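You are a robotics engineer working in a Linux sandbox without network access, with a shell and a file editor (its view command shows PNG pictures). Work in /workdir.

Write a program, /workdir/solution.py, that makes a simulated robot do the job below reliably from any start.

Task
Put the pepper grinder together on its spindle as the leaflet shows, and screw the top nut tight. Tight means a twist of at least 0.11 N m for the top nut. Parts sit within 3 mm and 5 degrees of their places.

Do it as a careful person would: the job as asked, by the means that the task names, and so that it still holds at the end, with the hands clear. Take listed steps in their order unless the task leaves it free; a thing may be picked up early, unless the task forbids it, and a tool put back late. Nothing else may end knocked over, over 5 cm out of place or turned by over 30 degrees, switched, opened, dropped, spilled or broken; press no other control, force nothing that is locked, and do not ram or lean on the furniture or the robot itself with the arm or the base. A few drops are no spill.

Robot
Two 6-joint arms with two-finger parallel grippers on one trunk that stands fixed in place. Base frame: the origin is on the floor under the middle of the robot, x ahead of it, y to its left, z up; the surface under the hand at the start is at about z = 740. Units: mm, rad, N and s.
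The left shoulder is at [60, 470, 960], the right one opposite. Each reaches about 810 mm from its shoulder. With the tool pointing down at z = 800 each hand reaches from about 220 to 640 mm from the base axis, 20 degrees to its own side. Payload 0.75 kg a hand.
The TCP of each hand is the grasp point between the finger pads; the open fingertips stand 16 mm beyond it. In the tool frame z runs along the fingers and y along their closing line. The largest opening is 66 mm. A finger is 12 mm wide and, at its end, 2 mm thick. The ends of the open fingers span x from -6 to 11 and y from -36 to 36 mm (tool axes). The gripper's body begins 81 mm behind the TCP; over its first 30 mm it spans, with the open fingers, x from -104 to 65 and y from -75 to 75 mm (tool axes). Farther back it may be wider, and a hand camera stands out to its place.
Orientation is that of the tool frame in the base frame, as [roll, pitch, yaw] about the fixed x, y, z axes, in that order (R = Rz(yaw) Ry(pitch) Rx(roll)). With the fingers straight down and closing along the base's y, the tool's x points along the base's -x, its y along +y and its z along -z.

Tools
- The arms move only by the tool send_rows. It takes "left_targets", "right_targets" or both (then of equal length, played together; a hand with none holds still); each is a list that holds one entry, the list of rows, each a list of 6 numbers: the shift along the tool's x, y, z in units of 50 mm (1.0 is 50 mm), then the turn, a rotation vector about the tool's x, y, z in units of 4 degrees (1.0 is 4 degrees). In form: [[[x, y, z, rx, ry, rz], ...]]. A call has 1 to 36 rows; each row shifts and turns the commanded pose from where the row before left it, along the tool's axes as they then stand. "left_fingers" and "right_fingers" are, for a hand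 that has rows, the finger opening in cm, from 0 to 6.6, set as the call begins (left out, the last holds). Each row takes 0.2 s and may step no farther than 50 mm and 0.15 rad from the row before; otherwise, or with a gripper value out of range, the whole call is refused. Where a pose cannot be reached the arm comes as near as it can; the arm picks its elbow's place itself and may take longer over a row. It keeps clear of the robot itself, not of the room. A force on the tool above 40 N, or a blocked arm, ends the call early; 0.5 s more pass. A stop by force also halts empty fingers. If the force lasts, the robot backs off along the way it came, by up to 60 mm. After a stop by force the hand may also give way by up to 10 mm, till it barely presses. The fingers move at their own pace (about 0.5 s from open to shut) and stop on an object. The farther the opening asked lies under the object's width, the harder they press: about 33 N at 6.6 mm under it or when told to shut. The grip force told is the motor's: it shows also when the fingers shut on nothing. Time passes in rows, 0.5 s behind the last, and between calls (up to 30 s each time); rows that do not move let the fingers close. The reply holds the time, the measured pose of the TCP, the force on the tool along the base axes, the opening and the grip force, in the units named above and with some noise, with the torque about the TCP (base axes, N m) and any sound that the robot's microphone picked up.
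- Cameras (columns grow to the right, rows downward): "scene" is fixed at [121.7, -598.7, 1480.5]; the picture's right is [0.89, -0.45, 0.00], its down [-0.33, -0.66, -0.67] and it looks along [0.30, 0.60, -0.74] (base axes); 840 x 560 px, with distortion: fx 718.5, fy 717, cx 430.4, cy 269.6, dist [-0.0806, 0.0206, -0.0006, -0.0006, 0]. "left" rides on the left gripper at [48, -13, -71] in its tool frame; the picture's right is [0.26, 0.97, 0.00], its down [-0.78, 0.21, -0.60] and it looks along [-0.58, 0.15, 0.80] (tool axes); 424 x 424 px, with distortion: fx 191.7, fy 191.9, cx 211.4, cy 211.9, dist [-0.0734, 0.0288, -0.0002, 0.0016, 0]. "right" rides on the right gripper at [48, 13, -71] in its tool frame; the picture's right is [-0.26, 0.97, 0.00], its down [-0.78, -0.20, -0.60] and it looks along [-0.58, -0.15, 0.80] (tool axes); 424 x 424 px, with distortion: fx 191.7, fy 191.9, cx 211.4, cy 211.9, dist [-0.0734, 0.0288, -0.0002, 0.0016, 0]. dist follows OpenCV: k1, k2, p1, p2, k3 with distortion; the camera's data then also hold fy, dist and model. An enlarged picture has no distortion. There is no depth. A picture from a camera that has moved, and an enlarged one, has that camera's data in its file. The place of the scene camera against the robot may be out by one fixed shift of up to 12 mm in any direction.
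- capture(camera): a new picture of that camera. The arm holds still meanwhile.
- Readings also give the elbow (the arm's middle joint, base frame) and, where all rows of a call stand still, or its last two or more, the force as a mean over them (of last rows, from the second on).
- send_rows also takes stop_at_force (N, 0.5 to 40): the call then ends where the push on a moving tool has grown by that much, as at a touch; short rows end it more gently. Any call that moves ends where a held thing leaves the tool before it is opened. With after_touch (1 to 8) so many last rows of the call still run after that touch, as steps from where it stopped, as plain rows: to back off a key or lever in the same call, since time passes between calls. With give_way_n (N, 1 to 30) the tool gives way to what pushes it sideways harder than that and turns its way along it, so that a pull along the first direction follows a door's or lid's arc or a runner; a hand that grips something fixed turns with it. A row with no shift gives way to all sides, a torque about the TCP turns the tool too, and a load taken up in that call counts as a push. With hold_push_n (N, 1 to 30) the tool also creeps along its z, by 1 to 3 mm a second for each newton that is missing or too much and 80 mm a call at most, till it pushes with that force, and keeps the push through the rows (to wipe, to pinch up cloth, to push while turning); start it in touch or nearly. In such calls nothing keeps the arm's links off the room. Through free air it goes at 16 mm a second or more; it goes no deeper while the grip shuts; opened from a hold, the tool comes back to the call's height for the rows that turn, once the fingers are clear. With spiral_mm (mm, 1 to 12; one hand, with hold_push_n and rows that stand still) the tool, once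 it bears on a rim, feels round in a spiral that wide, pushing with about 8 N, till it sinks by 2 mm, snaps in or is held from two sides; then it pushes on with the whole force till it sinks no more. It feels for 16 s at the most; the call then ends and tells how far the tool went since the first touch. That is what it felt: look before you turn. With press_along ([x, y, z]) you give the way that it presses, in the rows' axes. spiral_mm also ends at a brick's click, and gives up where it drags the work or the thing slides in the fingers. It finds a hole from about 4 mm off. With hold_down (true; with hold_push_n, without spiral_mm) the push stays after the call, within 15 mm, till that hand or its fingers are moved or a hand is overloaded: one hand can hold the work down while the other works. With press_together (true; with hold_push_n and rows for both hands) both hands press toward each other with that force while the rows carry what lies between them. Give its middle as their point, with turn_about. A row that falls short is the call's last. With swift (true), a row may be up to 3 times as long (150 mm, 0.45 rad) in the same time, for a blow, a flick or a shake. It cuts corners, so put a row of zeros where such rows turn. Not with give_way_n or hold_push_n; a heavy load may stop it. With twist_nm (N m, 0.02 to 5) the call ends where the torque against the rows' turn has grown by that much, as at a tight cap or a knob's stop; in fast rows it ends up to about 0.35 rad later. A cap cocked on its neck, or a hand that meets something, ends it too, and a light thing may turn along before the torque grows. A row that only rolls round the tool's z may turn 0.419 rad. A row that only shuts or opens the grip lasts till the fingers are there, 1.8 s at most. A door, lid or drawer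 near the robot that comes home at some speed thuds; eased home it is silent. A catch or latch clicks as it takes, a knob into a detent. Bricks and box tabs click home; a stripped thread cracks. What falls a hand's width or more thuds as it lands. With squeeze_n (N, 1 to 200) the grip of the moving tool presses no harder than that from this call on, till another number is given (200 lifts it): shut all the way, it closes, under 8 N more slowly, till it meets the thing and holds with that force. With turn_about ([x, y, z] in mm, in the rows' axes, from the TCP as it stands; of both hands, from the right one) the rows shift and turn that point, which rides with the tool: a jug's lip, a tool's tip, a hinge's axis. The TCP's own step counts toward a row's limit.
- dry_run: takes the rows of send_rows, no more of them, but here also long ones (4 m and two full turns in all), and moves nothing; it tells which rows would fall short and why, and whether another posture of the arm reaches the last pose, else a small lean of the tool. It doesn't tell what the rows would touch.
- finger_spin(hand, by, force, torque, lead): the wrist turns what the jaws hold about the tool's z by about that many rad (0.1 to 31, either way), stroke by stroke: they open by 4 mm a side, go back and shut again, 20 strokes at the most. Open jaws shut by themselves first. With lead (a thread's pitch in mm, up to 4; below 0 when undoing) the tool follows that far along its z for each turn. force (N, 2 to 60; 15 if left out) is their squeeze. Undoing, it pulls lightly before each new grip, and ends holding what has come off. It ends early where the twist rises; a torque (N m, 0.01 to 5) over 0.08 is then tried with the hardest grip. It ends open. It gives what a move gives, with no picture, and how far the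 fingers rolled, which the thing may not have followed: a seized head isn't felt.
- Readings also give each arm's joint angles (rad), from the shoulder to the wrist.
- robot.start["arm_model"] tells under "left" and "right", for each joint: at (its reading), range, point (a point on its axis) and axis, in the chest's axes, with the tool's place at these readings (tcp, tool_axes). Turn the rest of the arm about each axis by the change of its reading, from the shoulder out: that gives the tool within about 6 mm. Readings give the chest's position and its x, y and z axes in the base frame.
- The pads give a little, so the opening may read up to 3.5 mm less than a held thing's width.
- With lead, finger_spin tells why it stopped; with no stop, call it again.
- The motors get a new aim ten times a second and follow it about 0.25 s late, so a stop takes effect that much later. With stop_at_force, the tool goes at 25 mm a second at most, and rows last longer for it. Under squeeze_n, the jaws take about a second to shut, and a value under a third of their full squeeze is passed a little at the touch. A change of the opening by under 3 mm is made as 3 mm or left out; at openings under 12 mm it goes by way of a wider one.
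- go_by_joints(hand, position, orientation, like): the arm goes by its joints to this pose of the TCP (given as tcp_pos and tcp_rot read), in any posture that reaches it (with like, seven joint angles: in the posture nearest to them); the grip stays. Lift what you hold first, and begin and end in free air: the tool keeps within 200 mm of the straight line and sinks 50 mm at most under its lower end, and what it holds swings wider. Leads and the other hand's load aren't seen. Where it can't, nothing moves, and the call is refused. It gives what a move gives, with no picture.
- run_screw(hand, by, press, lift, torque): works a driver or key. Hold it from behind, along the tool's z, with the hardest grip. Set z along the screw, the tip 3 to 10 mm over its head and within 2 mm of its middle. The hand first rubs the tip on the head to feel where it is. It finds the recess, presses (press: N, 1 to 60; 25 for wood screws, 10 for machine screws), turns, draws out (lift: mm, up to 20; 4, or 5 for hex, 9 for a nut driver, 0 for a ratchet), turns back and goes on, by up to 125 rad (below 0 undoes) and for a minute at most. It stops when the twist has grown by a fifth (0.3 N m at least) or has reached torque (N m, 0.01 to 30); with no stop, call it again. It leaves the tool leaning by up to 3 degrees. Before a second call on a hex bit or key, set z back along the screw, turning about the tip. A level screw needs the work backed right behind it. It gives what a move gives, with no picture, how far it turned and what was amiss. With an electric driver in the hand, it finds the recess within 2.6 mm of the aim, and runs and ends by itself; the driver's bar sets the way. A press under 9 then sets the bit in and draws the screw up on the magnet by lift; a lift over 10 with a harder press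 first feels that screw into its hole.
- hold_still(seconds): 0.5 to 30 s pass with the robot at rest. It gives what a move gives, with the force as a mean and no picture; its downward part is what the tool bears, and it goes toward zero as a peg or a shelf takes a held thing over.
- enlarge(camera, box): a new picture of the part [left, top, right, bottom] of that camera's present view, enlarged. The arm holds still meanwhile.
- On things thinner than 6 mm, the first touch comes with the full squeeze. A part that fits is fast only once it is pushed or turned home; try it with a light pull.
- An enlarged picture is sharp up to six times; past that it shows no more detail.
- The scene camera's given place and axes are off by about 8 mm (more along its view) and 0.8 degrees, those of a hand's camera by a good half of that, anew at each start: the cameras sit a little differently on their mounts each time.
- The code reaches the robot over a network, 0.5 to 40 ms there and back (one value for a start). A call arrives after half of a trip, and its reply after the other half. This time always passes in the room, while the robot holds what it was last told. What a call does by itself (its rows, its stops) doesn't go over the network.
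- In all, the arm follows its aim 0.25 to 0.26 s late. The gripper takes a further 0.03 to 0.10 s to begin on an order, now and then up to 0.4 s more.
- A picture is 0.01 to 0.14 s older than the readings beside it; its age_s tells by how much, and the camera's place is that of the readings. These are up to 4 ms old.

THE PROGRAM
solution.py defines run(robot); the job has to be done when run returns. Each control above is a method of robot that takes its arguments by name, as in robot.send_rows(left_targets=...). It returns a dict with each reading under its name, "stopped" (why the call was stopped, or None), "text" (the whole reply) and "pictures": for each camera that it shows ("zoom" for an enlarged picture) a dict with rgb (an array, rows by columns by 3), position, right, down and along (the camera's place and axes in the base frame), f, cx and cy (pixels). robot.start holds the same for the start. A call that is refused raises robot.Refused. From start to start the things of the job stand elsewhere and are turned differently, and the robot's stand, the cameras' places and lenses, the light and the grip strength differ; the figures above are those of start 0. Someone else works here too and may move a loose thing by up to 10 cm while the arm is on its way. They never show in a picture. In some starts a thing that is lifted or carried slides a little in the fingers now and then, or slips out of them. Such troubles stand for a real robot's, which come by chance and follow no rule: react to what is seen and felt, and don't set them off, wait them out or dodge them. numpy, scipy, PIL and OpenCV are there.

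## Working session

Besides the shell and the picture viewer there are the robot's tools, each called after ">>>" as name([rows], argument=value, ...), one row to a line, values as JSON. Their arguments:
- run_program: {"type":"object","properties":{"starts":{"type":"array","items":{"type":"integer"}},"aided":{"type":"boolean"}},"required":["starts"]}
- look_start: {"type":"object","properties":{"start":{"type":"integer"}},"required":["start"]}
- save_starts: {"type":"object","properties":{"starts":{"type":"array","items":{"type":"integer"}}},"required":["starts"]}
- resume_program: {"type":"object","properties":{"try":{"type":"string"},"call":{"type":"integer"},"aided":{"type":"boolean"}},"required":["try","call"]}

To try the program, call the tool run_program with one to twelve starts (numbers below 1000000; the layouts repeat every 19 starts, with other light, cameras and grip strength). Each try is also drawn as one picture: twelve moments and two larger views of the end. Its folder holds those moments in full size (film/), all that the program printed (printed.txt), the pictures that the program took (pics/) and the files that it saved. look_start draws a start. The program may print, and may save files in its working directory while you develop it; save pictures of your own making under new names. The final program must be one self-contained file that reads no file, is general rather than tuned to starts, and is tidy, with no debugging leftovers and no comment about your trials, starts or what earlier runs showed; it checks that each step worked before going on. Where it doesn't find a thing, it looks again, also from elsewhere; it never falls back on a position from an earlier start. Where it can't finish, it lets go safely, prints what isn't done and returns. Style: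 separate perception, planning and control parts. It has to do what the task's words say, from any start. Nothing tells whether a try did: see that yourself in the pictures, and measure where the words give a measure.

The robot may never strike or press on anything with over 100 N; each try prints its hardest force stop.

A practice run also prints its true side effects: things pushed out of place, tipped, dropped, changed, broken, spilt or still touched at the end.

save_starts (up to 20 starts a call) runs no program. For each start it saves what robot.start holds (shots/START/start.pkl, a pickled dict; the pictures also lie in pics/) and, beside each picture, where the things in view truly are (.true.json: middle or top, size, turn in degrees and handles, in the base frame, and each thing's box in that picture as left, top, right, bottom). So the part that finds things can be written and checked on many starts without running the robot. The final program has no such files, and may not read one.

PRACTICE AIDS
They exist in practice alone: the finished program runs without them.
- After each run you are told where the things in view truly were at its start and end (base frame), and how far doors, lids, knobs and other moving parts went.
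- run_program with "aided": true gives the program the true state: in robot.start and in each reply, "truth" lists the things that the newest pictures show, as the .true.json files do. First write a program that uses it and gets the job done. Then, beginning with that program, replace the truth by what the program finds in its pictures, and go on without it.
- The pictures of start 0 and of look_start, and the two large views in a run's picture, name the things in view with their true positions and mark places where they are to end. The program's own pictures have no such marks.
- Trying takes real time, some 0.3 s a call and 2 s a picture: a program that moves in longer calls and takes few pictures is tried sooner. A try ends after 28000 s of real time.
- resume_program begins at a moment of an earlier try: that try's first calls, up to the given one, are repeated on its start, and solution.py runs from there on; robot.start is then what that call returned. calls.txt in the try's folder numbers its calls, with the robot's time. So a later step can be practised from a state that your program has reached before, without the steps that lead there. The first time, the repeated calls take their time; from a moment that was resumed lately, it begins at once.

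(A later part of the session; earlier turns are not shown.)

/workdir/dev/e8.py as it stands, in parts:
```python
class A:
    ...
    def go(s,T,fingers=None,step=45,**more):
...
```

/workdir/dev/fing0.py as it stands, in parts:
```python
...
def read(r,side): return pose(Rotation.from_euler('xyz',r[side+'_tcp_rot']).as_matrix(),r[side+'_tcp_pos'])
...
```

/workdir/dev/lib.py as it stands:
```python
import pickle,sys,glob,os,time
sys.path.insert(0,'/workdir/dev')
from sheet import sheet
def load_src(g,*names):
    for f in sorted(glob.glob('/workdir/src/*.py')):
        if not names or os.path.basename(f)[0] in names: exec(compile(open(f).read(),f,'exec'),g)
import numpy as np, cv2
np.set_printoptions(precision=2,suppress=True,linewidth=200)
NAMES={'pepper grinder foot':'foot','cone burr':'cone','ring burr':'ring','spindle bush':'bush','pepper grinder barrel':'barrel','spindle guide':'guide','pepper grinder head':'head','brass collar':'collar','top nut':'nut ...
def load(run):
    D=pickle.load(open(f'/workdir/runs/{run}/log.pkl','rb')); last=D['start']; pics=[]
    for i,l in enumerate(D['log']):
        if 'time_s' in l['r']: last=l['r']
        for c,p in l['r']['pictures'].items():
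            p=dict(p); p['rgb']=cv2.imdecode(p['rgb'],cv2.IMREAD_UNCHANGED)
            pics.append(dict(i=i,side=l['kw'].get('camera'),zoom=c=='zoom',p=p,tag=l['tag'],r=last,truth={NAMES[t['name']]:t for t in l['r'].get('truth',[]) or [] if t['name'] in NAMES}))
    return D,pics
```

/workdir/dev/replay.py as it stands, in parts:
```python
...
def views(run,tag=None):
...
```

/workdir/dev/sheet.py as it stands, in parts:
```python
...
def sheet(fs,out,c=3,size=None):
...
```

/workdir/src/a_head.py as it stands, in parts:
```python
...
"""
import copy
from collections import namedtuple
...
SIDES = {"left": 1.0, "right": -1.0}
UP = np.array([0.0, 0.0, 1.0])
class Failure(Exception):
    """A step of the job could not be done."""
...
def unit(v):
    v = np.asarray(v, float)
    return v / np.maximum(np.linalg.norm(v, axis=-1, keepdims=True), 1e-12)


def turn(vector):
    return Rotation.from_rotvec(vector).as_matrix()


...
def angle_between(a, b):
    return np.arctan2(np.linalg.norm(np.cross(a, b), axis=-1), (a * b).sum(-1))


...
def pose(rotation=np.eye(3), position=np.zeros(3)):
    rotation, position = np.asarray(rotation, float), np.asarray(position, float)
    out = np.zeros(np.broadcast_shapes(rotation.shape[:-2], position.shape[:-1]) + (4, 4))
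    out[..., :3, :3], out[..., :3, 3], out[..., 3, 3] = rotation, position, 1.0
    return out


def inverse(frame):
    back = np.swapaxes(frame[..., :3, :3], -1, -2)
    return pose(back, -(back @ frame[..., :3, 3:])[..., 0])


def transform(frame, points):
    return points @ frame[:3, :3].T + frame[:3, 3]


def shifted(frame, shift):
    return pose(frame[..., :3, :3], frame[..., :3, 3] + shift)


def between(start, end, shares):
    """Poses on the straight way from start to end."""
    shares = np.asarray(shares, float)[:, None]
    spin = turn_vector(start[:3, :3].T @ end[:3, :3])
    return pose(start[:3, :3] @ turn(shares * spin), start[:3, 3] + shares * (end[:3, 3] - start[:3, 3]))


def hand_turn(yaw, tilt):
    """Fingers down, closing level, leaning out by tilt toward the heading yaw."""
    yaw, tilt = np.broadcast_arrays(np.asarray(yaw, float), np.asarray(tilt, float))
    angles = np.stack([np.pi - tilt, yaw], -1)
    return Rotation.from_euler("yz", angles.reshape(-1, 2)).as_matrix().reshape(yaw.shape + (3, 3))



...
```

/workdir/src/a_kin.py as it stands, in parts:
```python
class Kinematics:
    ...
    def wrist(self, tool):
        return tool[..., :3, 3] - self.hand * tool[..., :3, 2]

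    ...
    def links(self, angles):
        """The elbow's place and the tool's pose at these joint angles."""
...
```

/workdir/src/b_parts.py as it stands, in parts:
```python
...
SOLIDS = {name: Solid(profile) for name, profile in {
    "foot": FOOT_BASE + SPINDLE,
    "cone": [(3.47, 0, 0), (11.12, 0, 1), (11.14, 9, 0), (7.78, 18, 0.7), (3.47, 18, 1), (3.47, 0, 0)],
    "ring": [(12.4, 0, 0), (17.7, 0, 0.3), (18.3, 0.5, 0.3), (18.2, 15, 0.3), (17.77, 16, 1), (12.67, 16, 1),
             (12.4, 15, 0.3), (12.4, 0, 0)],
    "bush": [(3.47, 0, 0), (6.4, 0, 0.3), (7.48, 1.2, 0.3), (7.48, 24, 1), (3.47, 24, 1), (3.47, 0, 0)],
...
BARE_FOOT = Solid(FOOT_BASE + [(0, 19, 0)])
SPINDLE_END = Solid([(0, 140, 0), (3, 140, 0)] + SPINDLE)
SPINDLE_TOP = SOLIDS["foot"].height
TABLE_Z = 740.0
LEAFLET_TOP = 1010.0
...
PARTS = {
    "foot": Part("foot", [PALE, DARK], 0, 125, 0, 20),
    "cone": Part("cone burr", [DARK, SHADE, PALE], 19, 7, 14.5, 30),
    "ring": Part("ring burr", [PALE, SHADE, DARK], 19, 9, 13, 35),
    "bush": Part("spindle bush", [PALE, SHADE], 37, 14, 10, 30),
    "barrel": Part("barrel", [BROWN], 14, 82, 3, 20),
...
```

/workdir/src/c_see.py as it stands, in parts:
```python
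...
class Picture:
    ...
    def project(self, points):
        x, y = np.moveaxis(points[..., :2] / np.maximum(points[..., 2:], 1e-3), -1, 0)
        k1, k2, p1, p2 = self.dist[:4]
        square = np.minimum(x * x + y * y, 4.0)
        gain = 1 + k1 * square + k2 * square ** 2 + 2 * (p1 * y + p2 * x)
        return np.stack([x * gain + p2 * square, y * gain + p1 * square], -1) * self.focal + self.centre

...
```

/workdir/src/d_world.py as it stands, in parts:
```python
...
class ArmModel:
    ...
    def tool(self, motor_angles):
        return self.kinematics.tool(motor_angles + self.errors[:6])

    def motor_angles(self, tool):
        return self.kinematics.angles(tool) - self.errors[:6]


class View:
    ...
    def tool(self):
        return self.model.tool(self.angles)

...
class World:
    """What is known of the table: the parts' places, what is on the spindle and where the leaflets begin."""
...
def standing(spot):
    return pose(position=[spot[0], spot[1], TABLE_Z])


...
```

```bash
cd /workdir; cat > src/e_plan.py <<'E'


# ======================================================================================
# Planning
# ======================================================================================

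FULL_OPENING = 66.0
MAX_REACH = 598.0
YAWS = np.radians(np.arange(-180, 180, 15))
TILTS = np.radians([0, 10, 20, 30, 35])
PAD_X = 2.0

Grasp = namedtuple("Grasp", "cost side tool")


def box_points(*spans, step=10.0):
    """Points on the faces of a box."""
    axes = [np.linspace(low, high, int(np.ceil(abs(high - low) / step)) + 1) for low, high in spans]
    points = np.stack(np.meshgrid(*axes), -1).reshape(-1, 3)
    return points[(points[..., None] == np.array(spans)).any((1, 2))]


def body_points(side):
    """The hand without its fingers, in the tool frame: rail, camera, bracket and wrist."""
    camera = -13 * SIDES[side]
    return np.vstack([box_points((-36, 16), (-75, 75), (-108, -81)),
                      box_points((16, 66), (camera - 11, camera + 11), (-92, -68)),
                      box_points((-106, -25), (-32, 32), (-152, -106), step=14),
                      box_points((-35, 35), (-35, 35), (-230, -108), step=18)])


def finger_points(opening):
    slices = []
    for z in np.arange(18.5, -82, -10):
        grown = min((18.5 - z) / 70, 1)
        slices.append(box_points((-5 - 30 * grown, 9 + 15 * grown), (0, 3 + 27 * grown), (z, z)))
    finger = np.vstack(slices) + [0, opening / 2, 0]
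    return np.vstack([finger, finger * [1, -1, 1]])


def open_width(name):
    """The finger opening with which a part is approached and let go."""
    return min(FULL_OPENING, grip_width(name) + 20)


def grip_width(name):
    solid = SOLIDS[name]
    return 2 * (solid.r[-3] if name == "foot" else solid.radius)


def grip_poses(name, place, rotations):
    """The tool's poses, so turned, that have the part between the pads."""
    part = PARTS[name]
    return pose(rotations, transform(place, part.grip * UP) - rotations @ [PAD_X, 0, part.pad])


def hover_height(name):
    """How far over its grip the hand looks at a part."""
    return 40.0 if name == "foot" else max(40.0, SOLIDS[name].height - PARTS[name].grip + 35)


class Planner:
    """Chooses arms, grips, spots and routes that can be reached and keep clear of things."""

    def __init__(self, world):
        self.world, self.models = world, world.calibration.models
        self.bodies = {side: body_points(side) for side in SIDES}

    def strain(self, side, tools):
        """How hard these poses are for the arm: 0 is easy, above 1 is not to be tried."""
        model = self.models[side]
        kinematics, angles = model.kinematics, model.motor_angles(tools)
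        reach = np.linalg.norm(kinematics.wrist(tools) - kinematics.shoulder, axis=-1)
        spare = np.minimum(angles - kinematics.limits[:, 0], kinematics.limits[:, 1] - angles).min(-1)
        return np.max([(reach - MAX_REACH) / 50 + 1, (0.35 - spare) / 0.25, (0.6 - angles[..., 4]) / 0.35,
                       (np.abs(angles[..., 3]) - 1.0) / 0.6, 0 * reach], 0)

    def posts(self, bodies):
        """Upright cylinders (x, y, radius, top) round these (solid, place)."""
        posts = []
        for solid, place in bodies:
            for piece in (BARE_FOOT, SPINDLE_END) if solid is SOLIDS["foot"] else (solid,):
                shell = transform(place, piece.shell(count=8))
                middle = (shell.min(0) + shell.max(0))[:2] / 2
                posts.append((*middle, np.linalg.norm(shell[:, :2] - middle, axis=1).max(), shell[:, 2].max()))
        return posts

    def clearance(self, side, tools, opening, posts, load=np.zeros((0, 3))):
        """The least room that the hand, its load and the forearm have at each of these poses."""
        kinematics = self.models[side].kinematics
        own = np.vstack([self.bodies[side], finger_points(opening), load])
        points = own @ tools[:, :3, :3].transpose(0, 2, 1) + tools[:, None, :3, 3]
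        elbows, wrists = kinematics.links(kinematics.angles(tools))[0], kinematics.wrist(tools)
        forearm = wrists[:, None] + np.linspace(0, 1, 12)[:, None] * (elbows - wrists)[:, None]
        room = points[:, :len(self.bodies[side]), 2].min(1) - TABLE_Z
        for cloud, thickness in ((points, 0), (forearm, 40)):
            x, y, z = np.moveaxis(cloud, -1, 0).astype(np.float32)
            gaps = np.maximum(self.world.wall - x, z - LEAFLET_TOP)
            for post_x, post_y, radius, top in posts:
                gaps = np.minimum(gaps, np.maximum(np.hypot(x - post_x, y - post_y) - radius, z - top))
            room = np.minimum(room, gaps.min(1) - thickness)
        return room

    def costs(self, side, tools, rises, opening, posts):
        """The cost of working at each pose and at these heights over it; infinite where that is not possible."""
        flat = tools.reshape(-1, 4, 4)
        strain = np.max([self.strain(side, shifted(flat, rise * UP)) for rise in rises], 0)
        costs, able = np.full(len(flat), np.inf), strain <= 1
        if able.any():
            room = self.clearance(side, shifted(flat[able], min(rises) * UP), opening, posts)
            costs[able] = np.where(room > 7, strain[able] ** 2 + 3 * np.clip(1 - room / 28, 0, 1) ** 2, np.inf)
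        return costs.reshape(tools.shape[:-2])

    def table_costs(self, side, name, place, bodies):
        """Poses and costs, by tilt and yaw, of gripping a part at this place."""
        tools = grip_poses(name, place, hand_turn(YAWS, TILTS[:, None]))
        return tools, self.costs(side, tools, (0, hover_height(name)), open_width(name), self.posts(bodies))

    def stop_height(self, side, name, tool, foot):
        """How high a part's bottom is over the table when the hand can follow it no farther down the spindle."""
        part = PARTS[name]
        body = (self.bodies[side] - [PAD_X, 0, part.pad]) @ tool[:3, :3].T
        overhead = body[np.hypot(body[:, 0], body[:, 1]) < 13, 2].min(initial=np.inf)
        return max(part.seat + 1.0, SPINDLE_TOP + 6 - overhead - part.grip)

    def spindle_costs(self, side, name, foot, bodies):
        """Poses (with the part on the spindle's tip) and costs, by tilt and yaw, of threading a part."""
        tools = grip_poses(name, shifted(foot, SPINDLE_TOP * UP), hand_turn(YAWS, TILTS[:, None]))
        costs = np.full(tools.shape[:2], np.inf)
        for row, tilt in enumerate(TILTS[:1] if name == "nut" else TILTS):
            low = self.stop_height(side, name, tools[row, 0], foot) - SPINDLE_TOP
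            lean = abs(np.degrees(tilt) - PARTS[name].lean) / 30
            costs[row] = lean + self.costs(side, tools[row], (low, low / 2, 20), open_width(name), self.posts(bodies))
        return tools, costs

    def fitting(self, name, place, foot, bodies):
        """The best grasp of a part at this place with which it can go onto the spindle; None if there is none."""
        grasps = []
        for side in SIDES:
            tools, costs = self.table_costs(side, name, place, bodies + [(SOLIDS["foot"], foot)])
            if np.isfinite(costs).any():
                costs = costs + self.spindle_costs(side, name, foot, bodies)[1].min(1, keepdims=True)
                grasps.append(Grasp(costs.min(), side, tools.reshape(-1, 4, 4)[costs.argmin()]))
        return min((grasp for grasp in grasps if np.isfinite(grasp.cost)), key=lambda grasp: grasp.cost, default=None)

    def carrying(self, name, spot):
        """The best grasp of a part with which it can be stood on this spot; None if there is none."""
        grasps, bodies = [], self.world.bodies(name)
        for side in SIDES:
            tools, costs = self.table_costs(side, name, self.world.places[name], bodies)
            costs = costs + self.table_costs(side, name, spot, bodies)[1].min(1, keepdims=True)
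            grasps.append(Grasp(costs.min(), side, tools.reshape(-1, 4, 4)[costs.argmin()]))
        return min((grasp for grasp in grasps if np.isfinite(grasp.cost)), key=lambda grasp: grasp.cost, default=None)

    def free_spots(self, name, count):
        """Roomy spots among the parts, near the middle between the arms, the best first."""
        radius = SOLIDS[name].radius
        (near, right), (far, left) = self.world.area + [[radius], [-radius]]
        spots = np.stack(np.meshgrid(np.arange(near, far, 8), np.arange(right, left, 8)), -1).reshape(-1, 2)
        room = np.min([np.linalg.norm(spots - post[:2], axis=1) - post[2] - radius
                       for post in self.posts(self.world.bodies(name))], 0)
        merit = np.minimum(room, 50) - 0.3 * np.maximum(spots[:, 0] - 320, 0) - 0.2 * np.abs(spots[:, 1])
        merit[room < 12] = -np.inf
        chosen = []
        while len(chosen) < count and np.isfinite(merit.max(initial=-np.inf)):
            chosen.append(spots[merit.argmax()])
            merit[np.linalg.norm(spots - chosen[-1], axis=1) < 35] = -np.inf
        return [standing(spot) for spot in chosen]

    def job_cost(self, foot):
        """The cost of fitting all parts with the foot at this place; a part that needs a new grip counts high."""
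        total, names = 0.0, [name for name in PARTS if name in self.world.places and name != "foot"]
        for index, name in enumerate(names):
            bodies = self.world.bodies("foot", *names[:index + 1])
            grasp = self.fitting(name, self.world.places[name], foot, bodies)
            if grasp is None:
                threading = min(self.spindle_costs(side, name, foot, bodies)[1].min() for side in SIDES)
            total += grasp.cost if grasp else 5 + min(threading, 100)
        return total

    def work_spot(self):
        """Where to move the foot and with which grasp; None if it stands well enough."""
        best, move = self.job_cost(self.world.places["foot"]) - 4, None
        for spot in self.free_spots("foot", 8):
            grasp = self.carrying("foot", spot)
            if grasp and grasp.cost < best:
                cost = grasp.cost + self.job_cost(spot)
                if cost < best:
                    best, move = cost, (spot, grasp)
        return move

    def relay(self, name):
        """A spot from which the part can be fitted, and the grasp that takes it there."""
        options = []
        for spot in self.free_spots(name, 14):
            grasp = self.carrying(name, spot)
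            onward = grasp and self.fitting(name, spot, self.world.places["foot"], self.world.bodies(name, "foot"))
            if onward:
                options.append((grasp.cost + onward.cost, spot, grasp))
        if not options:
            raise Failure(f"no hand can bring the {PARTS[name].title} to the spindle")
        return min(options, key=lambda option: option[0])[1:]

    def heading(self, side, tool):
        """The hand's yaw, counted the way round that the wrist can turn."""
        waist = self.models[side].kinematics.angles(tool)[0]
        return waist + (np.arctan2(-tool[0, 1], tool[1, 1]) - waist + np.pi) % (2 * np.pi) - np.pi

    def leg(self, side, start, end, step):
        """Poses about step apart from start to end, drawn in where they lie beyond the arm's reach."""
        kinematics = self.models[side].kinematics
        swing = self.heading(side, end) - self.heading(side, start)
        turning = abs(swing) + angle_between(start[:3, 2], turn(-swing * UP) @ end[:3, 2])
        count = int(np.ceil(max(np.linalg.norm(end[:3, 3] - start[:3, 3]) / step, turning / 0.12, 1e-3)))
        shares = np.arange(1, count + 1) / count
        tools = between(start, pose(turn(-swing * UP) @ end[:3, :3], end[:3, 3]), shares)
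        tools[:, :3, :3] = turn(shares[:, None] * swing * UP) @ tools[:, :3, :3]
        out = kinematics.wrist(tools) - kinematics.shoulder
        level = np.linalg.norm(out[:, :2], axis=1)
        excess = np.maximum(level - np.sqrt(MAX_REACH ** 2 - out[:, 2] ** 2), 0)
        return shifted(tools, -excess[:, None] * unit(out * [1, 1, 0]))

    def route(self, side, start, goal, opening, step, load=np.zeros((0, 3))):
        """The lowest way from start to goal that keeps clear, or else the clearest one."""
        posts, options = self.posts(self.world.bodies()), []
        ends = self.clearance(side, np.array([start, goal]), opening, posts, load).min()
        for height, back in itertools.product((0, 810, 870, 950, 1000, 1060), (0, 70)):
            rise, fall = (shifted(end, max(height - end[2, 3], 0) * UP) for end in (start, goal))
            middle = shifted(self.leg(side, rise, fall, 10)[len(self.leg(side, rise, fall, 10)) // 2], [-back, 0, 0])
            stations = [start, rise, middle, fall, goal]
            tools = np.vstack([self.leg(side, a, b, step) for a, b in zip(stations, stations[1:])
                               if not np.allclose(a, b)] or [goal[None]])
            room = min(self.clearance(side, tools, opening, posts, load).min(), 25, ends)
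            options.append((room - 10 * max(self.strain(side, tools).max() - 1.4, 0), tools))
            if options[-1][0] >= min(25, ends) - 1:
                break
        room, tools = max(options, key=lambda option: option[0])
        if room < min(3, ends - 5):
            raise Failure(f"the {side} hand has no clear way")
        return tools
E
sed -i 's/^import copy/import copy\nimport itertools/' src/a_head.py
cat > dev/layouts.py <<'E'
exec(open('/workdir/dev/replay.py').read())
import json
def layout(s):
    T={}; wall=None
    for f in glob.glob(f'/workdir/shots/{s}/pics/*.true.json'):
        d=json.load(open(f)); d=d if isinstance(d,list) else d.get('things',d)
        for t in d:
            if t['name'] in NAMES: T[NAMES[t['name']]]=np.array(t['centre'][:2])
            if t['name']=='leaflet' and t['centre'][1]<480: wall=t['centre'][0]-(96 if t['yaw']<0 else 88)
    for f in glob.glob(f'/workdir/runs/01*_start{s}/log.pkl')[:1]:
        D=pickle.load(open(f,'rb'))
        for l in D['log']:
            for t in l['r'].get('truth',[]) or []:
                if t['name'] in NAMES: T.setdefault(NAMES[t['name']],np.array(t['centre'][:2]))
    return T,wall
if __name__=='__main__':
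    L={s:layout(s) for s in range(19)}; pickle.dump(L,open('/workdir/dev/layouts.pkl','wb'))
    print({s:(len(T),w) for s,(T,w) in L.items()})
E
python3 dev/layouts.py
cat > dev/t_plan.py <<'E'
exec(open('/workdir/dev/replay.py').read())
L=pickle.load(open('/workdir/dev/layouts.pkl','rb')); start=pickle.load(open('/workdir/shots/0/start.pkl','rb'))
def desc(g):
    t=g.tool; return '%s%d/%d(%.1f)'%(g.side[0],round(np.degrees(np.arccos(-t[2,2]))),round(np.degrees(np.arctan2(-t[0,1],t[1,1]))),g.cost)
for s in map(int,sys.argv[1:]):
    T,wall=L[s]; t0=time.time(); W=World(start); W.places={n:standing(p) for n,p in T.items()}; W.wall=wall-4
    c=np.vstack([transform(p,so.shell()) for so,p in W.bodies()])[:,:2]; W.area=np.array([c.min(0),c.max(0)]); P=Planner(W)
    out=[f'{s}: wall {wall:.0f} foot {T["foot"]}']; mv=P.work_spot()
    if mv: out.append(f'->{mv[0][:2,3].round()} {desc(mv[1])}'); W.places['foot']=mv[0]
    for n in list(PARTS)[1:]:
        if n not in W.places: continue
        g=P.fitting(n,W.places[n],W.places['foot'],W.bodies(n,'foot'))
        if g is None:
            try: sp,g=P.relay(n); out.append(f'RELAY {T[n]} {desc(g)}'); g=P.fitting(n,sp,W.places['foot'],W.bodies(n,'foot'))
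            except Failure as e: out.append(f'FAIL {n} {T[n]}'); del W.places[n]; continue
        out.append(n[:2]+':'+desc(g)); del W.places[n]
    print(*out,'%.0fs'%(time.time()-t0))
E
export OMP_NUM_THREADS=1; (python3 dev/t_plan.py 0 1 2 3 4 5 6 7 8 > /tmp/a.txt & python3 dev/t_plan.py 9 10 11 12 13 14 15 16 17 18 > /tmp/b.txt; wait; cat /tmp/a.txt /tmp/b.txt)
```

```text
{0: (9, 578.0), 1: (9, 528.0), 2: (9, 578.0), 3: (9, 578.0), 4: (9, 578.0), 5: (9, 578.0), 6: (9, 578.0), 7: (9, 528.0), 8: (9, 628.0), 9: (9, 628.0), 10: (9, 578.0), 11: (9, 578.0), 12: (9, 478.0), 13: (9, 578.0), 14: (9, 528.0), 15: (9, 578.0), 16: (9, 528.0), 17: (9, 528.0), 18: (9, 528.0)}
0: wall 578 foot [ 365. -232.] ->[420.  35.] r30/-180(0.0) co:l30/-90(0.8) ri:l35/15(0.0) bu:l30/-120(0.0) ba:l20/-15(0.0) gu:r30/-45(0.3) he:r30/-30(0.3) co:l35/-30(2.4) RELAY [462. -17.] r35/90(0.4) nu:l0/-180(0.8) 3s
1: wall 528 foot [ 432. -123.] ->[280. -48.] r0/-180(0.0) co:r30/45(0.2) ri:l35/0(0.0) bu:l30/-105(0.3) ba:l20/-15(0.0) gu:r20/-180(0.0) he:l20/-165(0.0) co:r35/-15(0.7) nu:r0/-75(0.1) 3s
2: wall 578 foot [340. 161.] co:l30/0(0.1) ri:r35/-15(0.9) bu:l30/-90(0.0) ba:l20/-120(0.0) gu:r35/-75(1.2) he:l30/45(0.3) co:r35/0(2.1) RELAY [532. 136.] l35/0(1.0) nu:l0/-180(0.0) 3s
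3: wall 578 foot [ 451. -107.] co:r30/-90(0.0) ri:l35/-105(1.0) bu:r30/0(0.0) ba:r30/60(0.4) gu:r20/-90(0.0) he:r20/30(0.1) co:r20/30(0.7) nu:r0/-120(0.1) 1s
4: wall 578 foot [413. -79.] ->[330.  43.] r20/-30(0.0) co:l30/-135(0.0) ri:r35/15(0.7) bu:r30/105(0.3) ba:l20/-165(0.0) gu:r20/-105(0.0) he:l20/0(0.0) co:r20/90(0.4) nu:l0/45(0.2) 2s
5: wall 578 foot [476. -84.] ->[325. -18.] r20/0(0.0) co:l30/-90(0.5) ri:r35/105(0.3) bu:l30/-120(0.1) ba:l20/-105(0.0) gu:r30/-30(0.3) he:l20/-180(0.0) co:r20/105(0.0) nu:r0/-120(0.0) 2s
6: wall 578 foot [ 410. -124.] ->[317.  47.] r20/-75(0.0) co:r30/60(0.8) ri:r35/105(0.0) bu:r30/90(0.0) ba:l20/-150(0.0) gu:r20/-180(0.0) he:l20/-165(0.0) co:r20/0(0.0) RELAY [487. -34.] l35/-60(0.2) nu:l0/60(0.0) 3s
7: wall 528 foot [414. -36.] ->[313.  39.] l30/-75(0.0) FAIL cone [489. 190.] ri:l35/15(0.0) bu:r30/-15(0.0) ba:l20/-135(0.0) gu:r20/-180(0.0) he:l20/-105(0.0) co:l20/-180(0.0) nu:l0/-180(0.0) 3s
8: wall 628 foot [479. -49.] ->[381.  62.] r30/0(0.0) FAIL cone [585. 183.] ri:r35/105(0.0) bu:l30/-150(0.0) ba:l20/-90(0.0) gu:l35/-30(2.4) he:l20/-135(0.0) co:r30/-30(0.3) RELAY [ 454. -126.] r30/-30(0.0) nu:l0/-150(0.9) 3s
9: wall 628 foot [ 511. -172.] ->[ 394. -102.] r10/45(0.0) co:r30/60(0.2) ri:l35/-90(0.5) bu:r30/30(0.0) ba:r35/45(0.6) gu:r20/-105(0.0) he:l35/15(0.6) co:r20/-90(0.0) nu:r0/0(1.0) 2s
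10: wall 578 foot [380. 135.] ->[374. -28.] l20/-180(0.0) co:l30/-90(0.2) ri:r30/-75(0.2) bu:l30/-75(0.0) ba:l20/-120(0.3) gu:r20/-180(0.0) he:r20/0(0.0) co:r20/105(0.0) nu:r0/-150(0.6) 2s
11: wall 578 foot [429.  18.] ->[342.  -2.] l20/-75(0.0) co:l30/15(0.0) ri:r35/-90(0.0) bu:l30/60(0.4) ba:l20/-165(0.0) gu:r20/0(0.0) he:l35/15(0.9) co:l20/45(0.2) nu:l0/165(0.5) 2s
12: wall 478 foot [310. 104.] ->[ 298. -102.] l30/-150(0.0) co:r30/-60(0.0) ri:l35/-120(0.2) bu:l30/-90(0.5) ba:l30/-180(0.5) gu:r35/-30(0.6) he:l30/-15(0.3) co:r20/0(0.1) nu:r0/-105(0.7) 3s
13: wall 578 foot [ 346. -307.] ->[346. -11.] r10/-105(0.0) co:r30/75(0.3) ri:r35/60(0.2) bu:l30/-120(0.1) ba:r20/-180(0.0) gu:r30/15(0.3) he:l20/-90(0.0) co:r35/-15(1.3) nu:r0/-180(0.2) 2s
14: wall 528 foot [463. 100.] co:l30/-45(2.1) ri:l35/-15(0.0) bu:l30/15(0.0) ba:l30/30(0.5) gu:l30/-45(0.4) he:l30/-120(0.4) co:r35/-180(1.5) nu:l0/-180(1.1) 3s
15: wall 578 foot [ 370. -146.] co:l35/-180(0.8) ri:r30/15(1.1) bu:l35/-90(0.9) ba:r20/60(0.1) gu:r20/135(0.2) he:r20/45(0.0) co:r20/-30(0.0) RELAY [506.  49.] l30/-15(0.0) nu:r0/-180(0.0) 3s
16: wall 528 foot [303. 270.] ->[291.  89.] l0/-180(0.0) co:r30/120(0.1) ri:l35/-15(1.0) bu:r30/60(0.1) ba:l20/-120(0.0) gu:r20/-180(0.1) he:r20/105(0.1) co:r20/-45(0.1) RELAY [287. -92.] r0/-180(0.0) nu:l0/-90(0.0) 3s
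17: wall 528 foot [290. 213.] ->[284.  -0.] l0/-180(0.0) co:l30/-180(0.0) ri:l35/-90(0.0) bu:l30/-105(0.2) ba:l20/-90(0.0) gu:l30/0(0.4) he:l20/-135(0.0) co:l20/-105(0.0) nu:r0/-180(0.0) 2s
18: wall 528 foot [300.  92.] ->[360. -42.] l20/-180(0.0) co:l30/-150(0.0) ri:l35/-15(0.0) bu:r30/90(0.4) ba:l30/-120(0.3) gu:r30/-15(0.3) he:l20/-75(0.1) co:r20/-180(0.0) nu:r0/45(0.0) 3s
```

```bash
cd /workdir; cat > /tmp/v.py <<'E'
exec(open('/workdir/dev/replay.py').read())
D,M,V,T=views('011_start11','survey'); E,marks=pickle.load(open('runs/011_start11/ba.pkl','rb'))
for s in SIDES: M[s].errors=E[s]
ims=[]
for k in (0,1,4,7):
    v=V[k]; im=cv2.resize(v.wide.rgb.astype(np.uint8),None,fx=2,fy=2,interpolation=cv2.INTER_CUBIC)
    for y in (410-126,410+126):
        z=np.linspace(740,1005,40); P=np.c_[578+np.minimum(.4*(z-740),.7*(1005-z)),np.full(40,y-6),z]
        for a,b in v.wide.project(transform(inverse(v.camera),P))*2+.5: cv2.circle(im,(int(a),int(b)),2,(0,255,0),-1)
    ims.append(im)
sheet(ims,'view/a.png',2)
pickle.dump([(V[k].camera,V[k].wide) [0] for k in (0,1,4,7)],open('/tmp/cams.pkl','wb'))
E
python3 /tmp/v.py
```

```text
Traceback (most recent call last):
  File "/tmp/v.py", line 9, in <module>
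    for a,b in v.wide.project(transform(inverse(v.camera),P))*2+.5: cv2.circle(im,(int(a),int(b)),2,(0,255,0),-1)
                                                                    ~~~~~~~~~~^^^^^^^^^^^^^^^^^^^^^^^^^^^^^^^^^^^
cv2.error: OpenCV(4.12.0) :-1: error: (-5:Bad argument) in function 'circle'
> Overload resolution failed:
>  - Can't parse 'center'. Sequence item with index 0 has a wrong type
>  - Can't parse 'center'. Sequence item with index 0 has a wrong type
```

View /workdir/view/a.png

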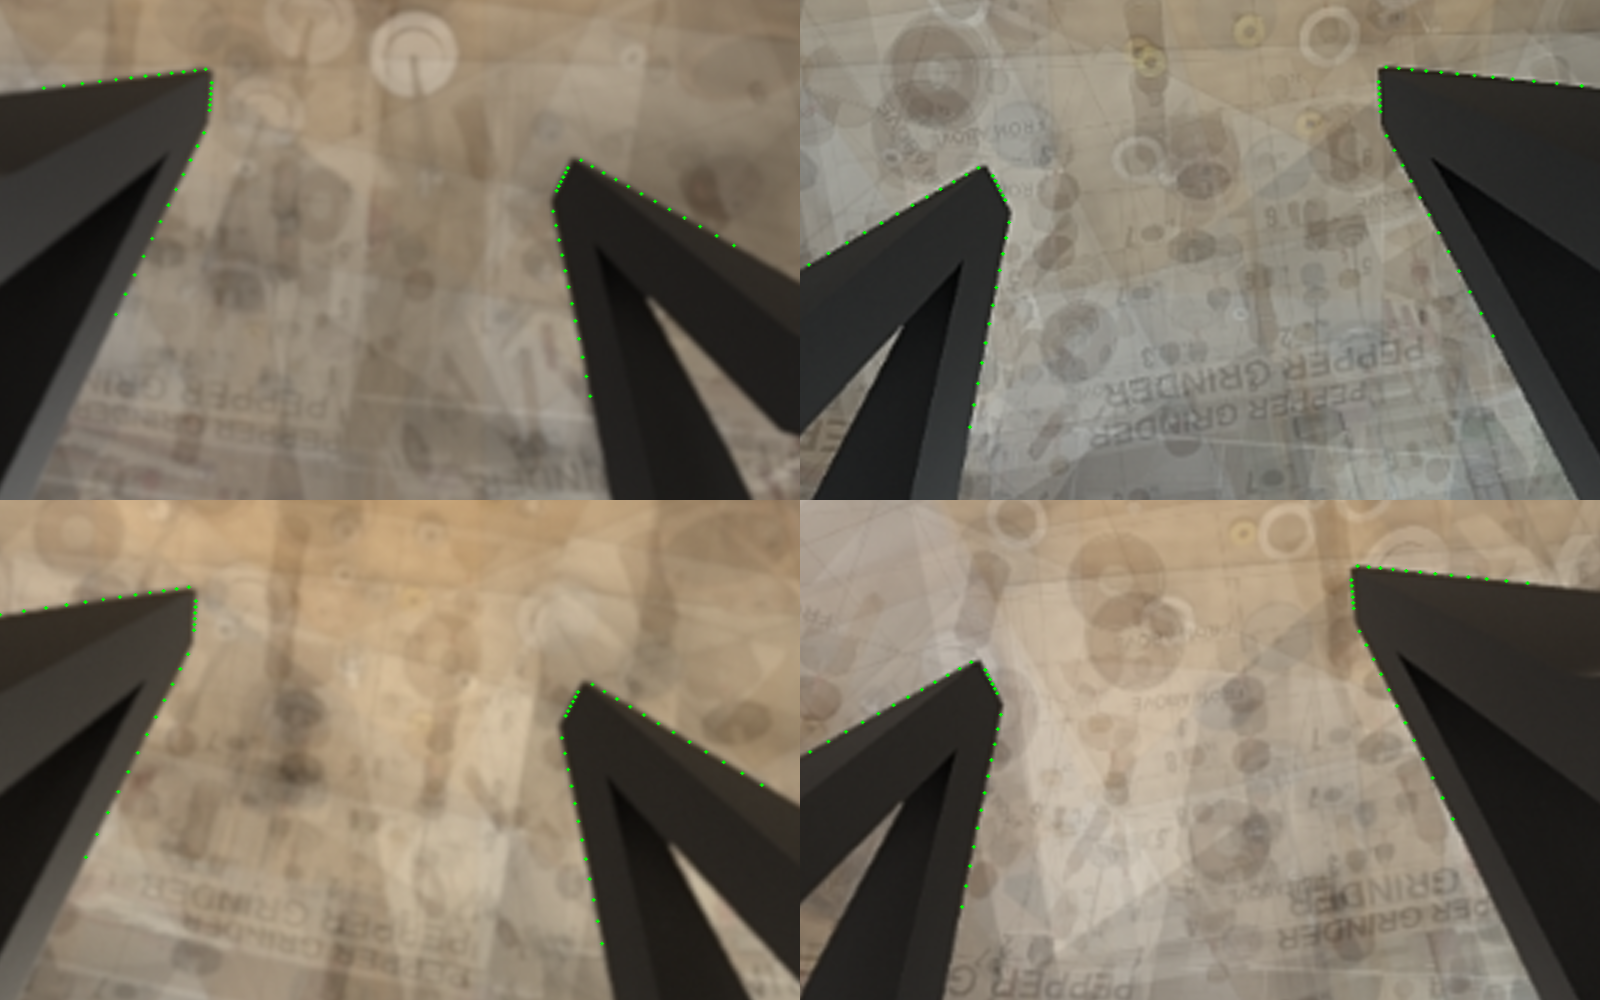

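```bash
cd /workdir; sed -i 's/for a,b in v.wide.project(transform(inverse(v.camera),P))\*2+.5:/for a,b in np.clip(v.wide.project(transform(inverse(v.camera),P))*2+.5,-9,999):/; s/ims.append(im)/ims.append(im[:700])/; s/(0,1,4,7)/(0,1)/' /tmp/v.py; python3 /tmp/v.py
```

```text
(no output)
```

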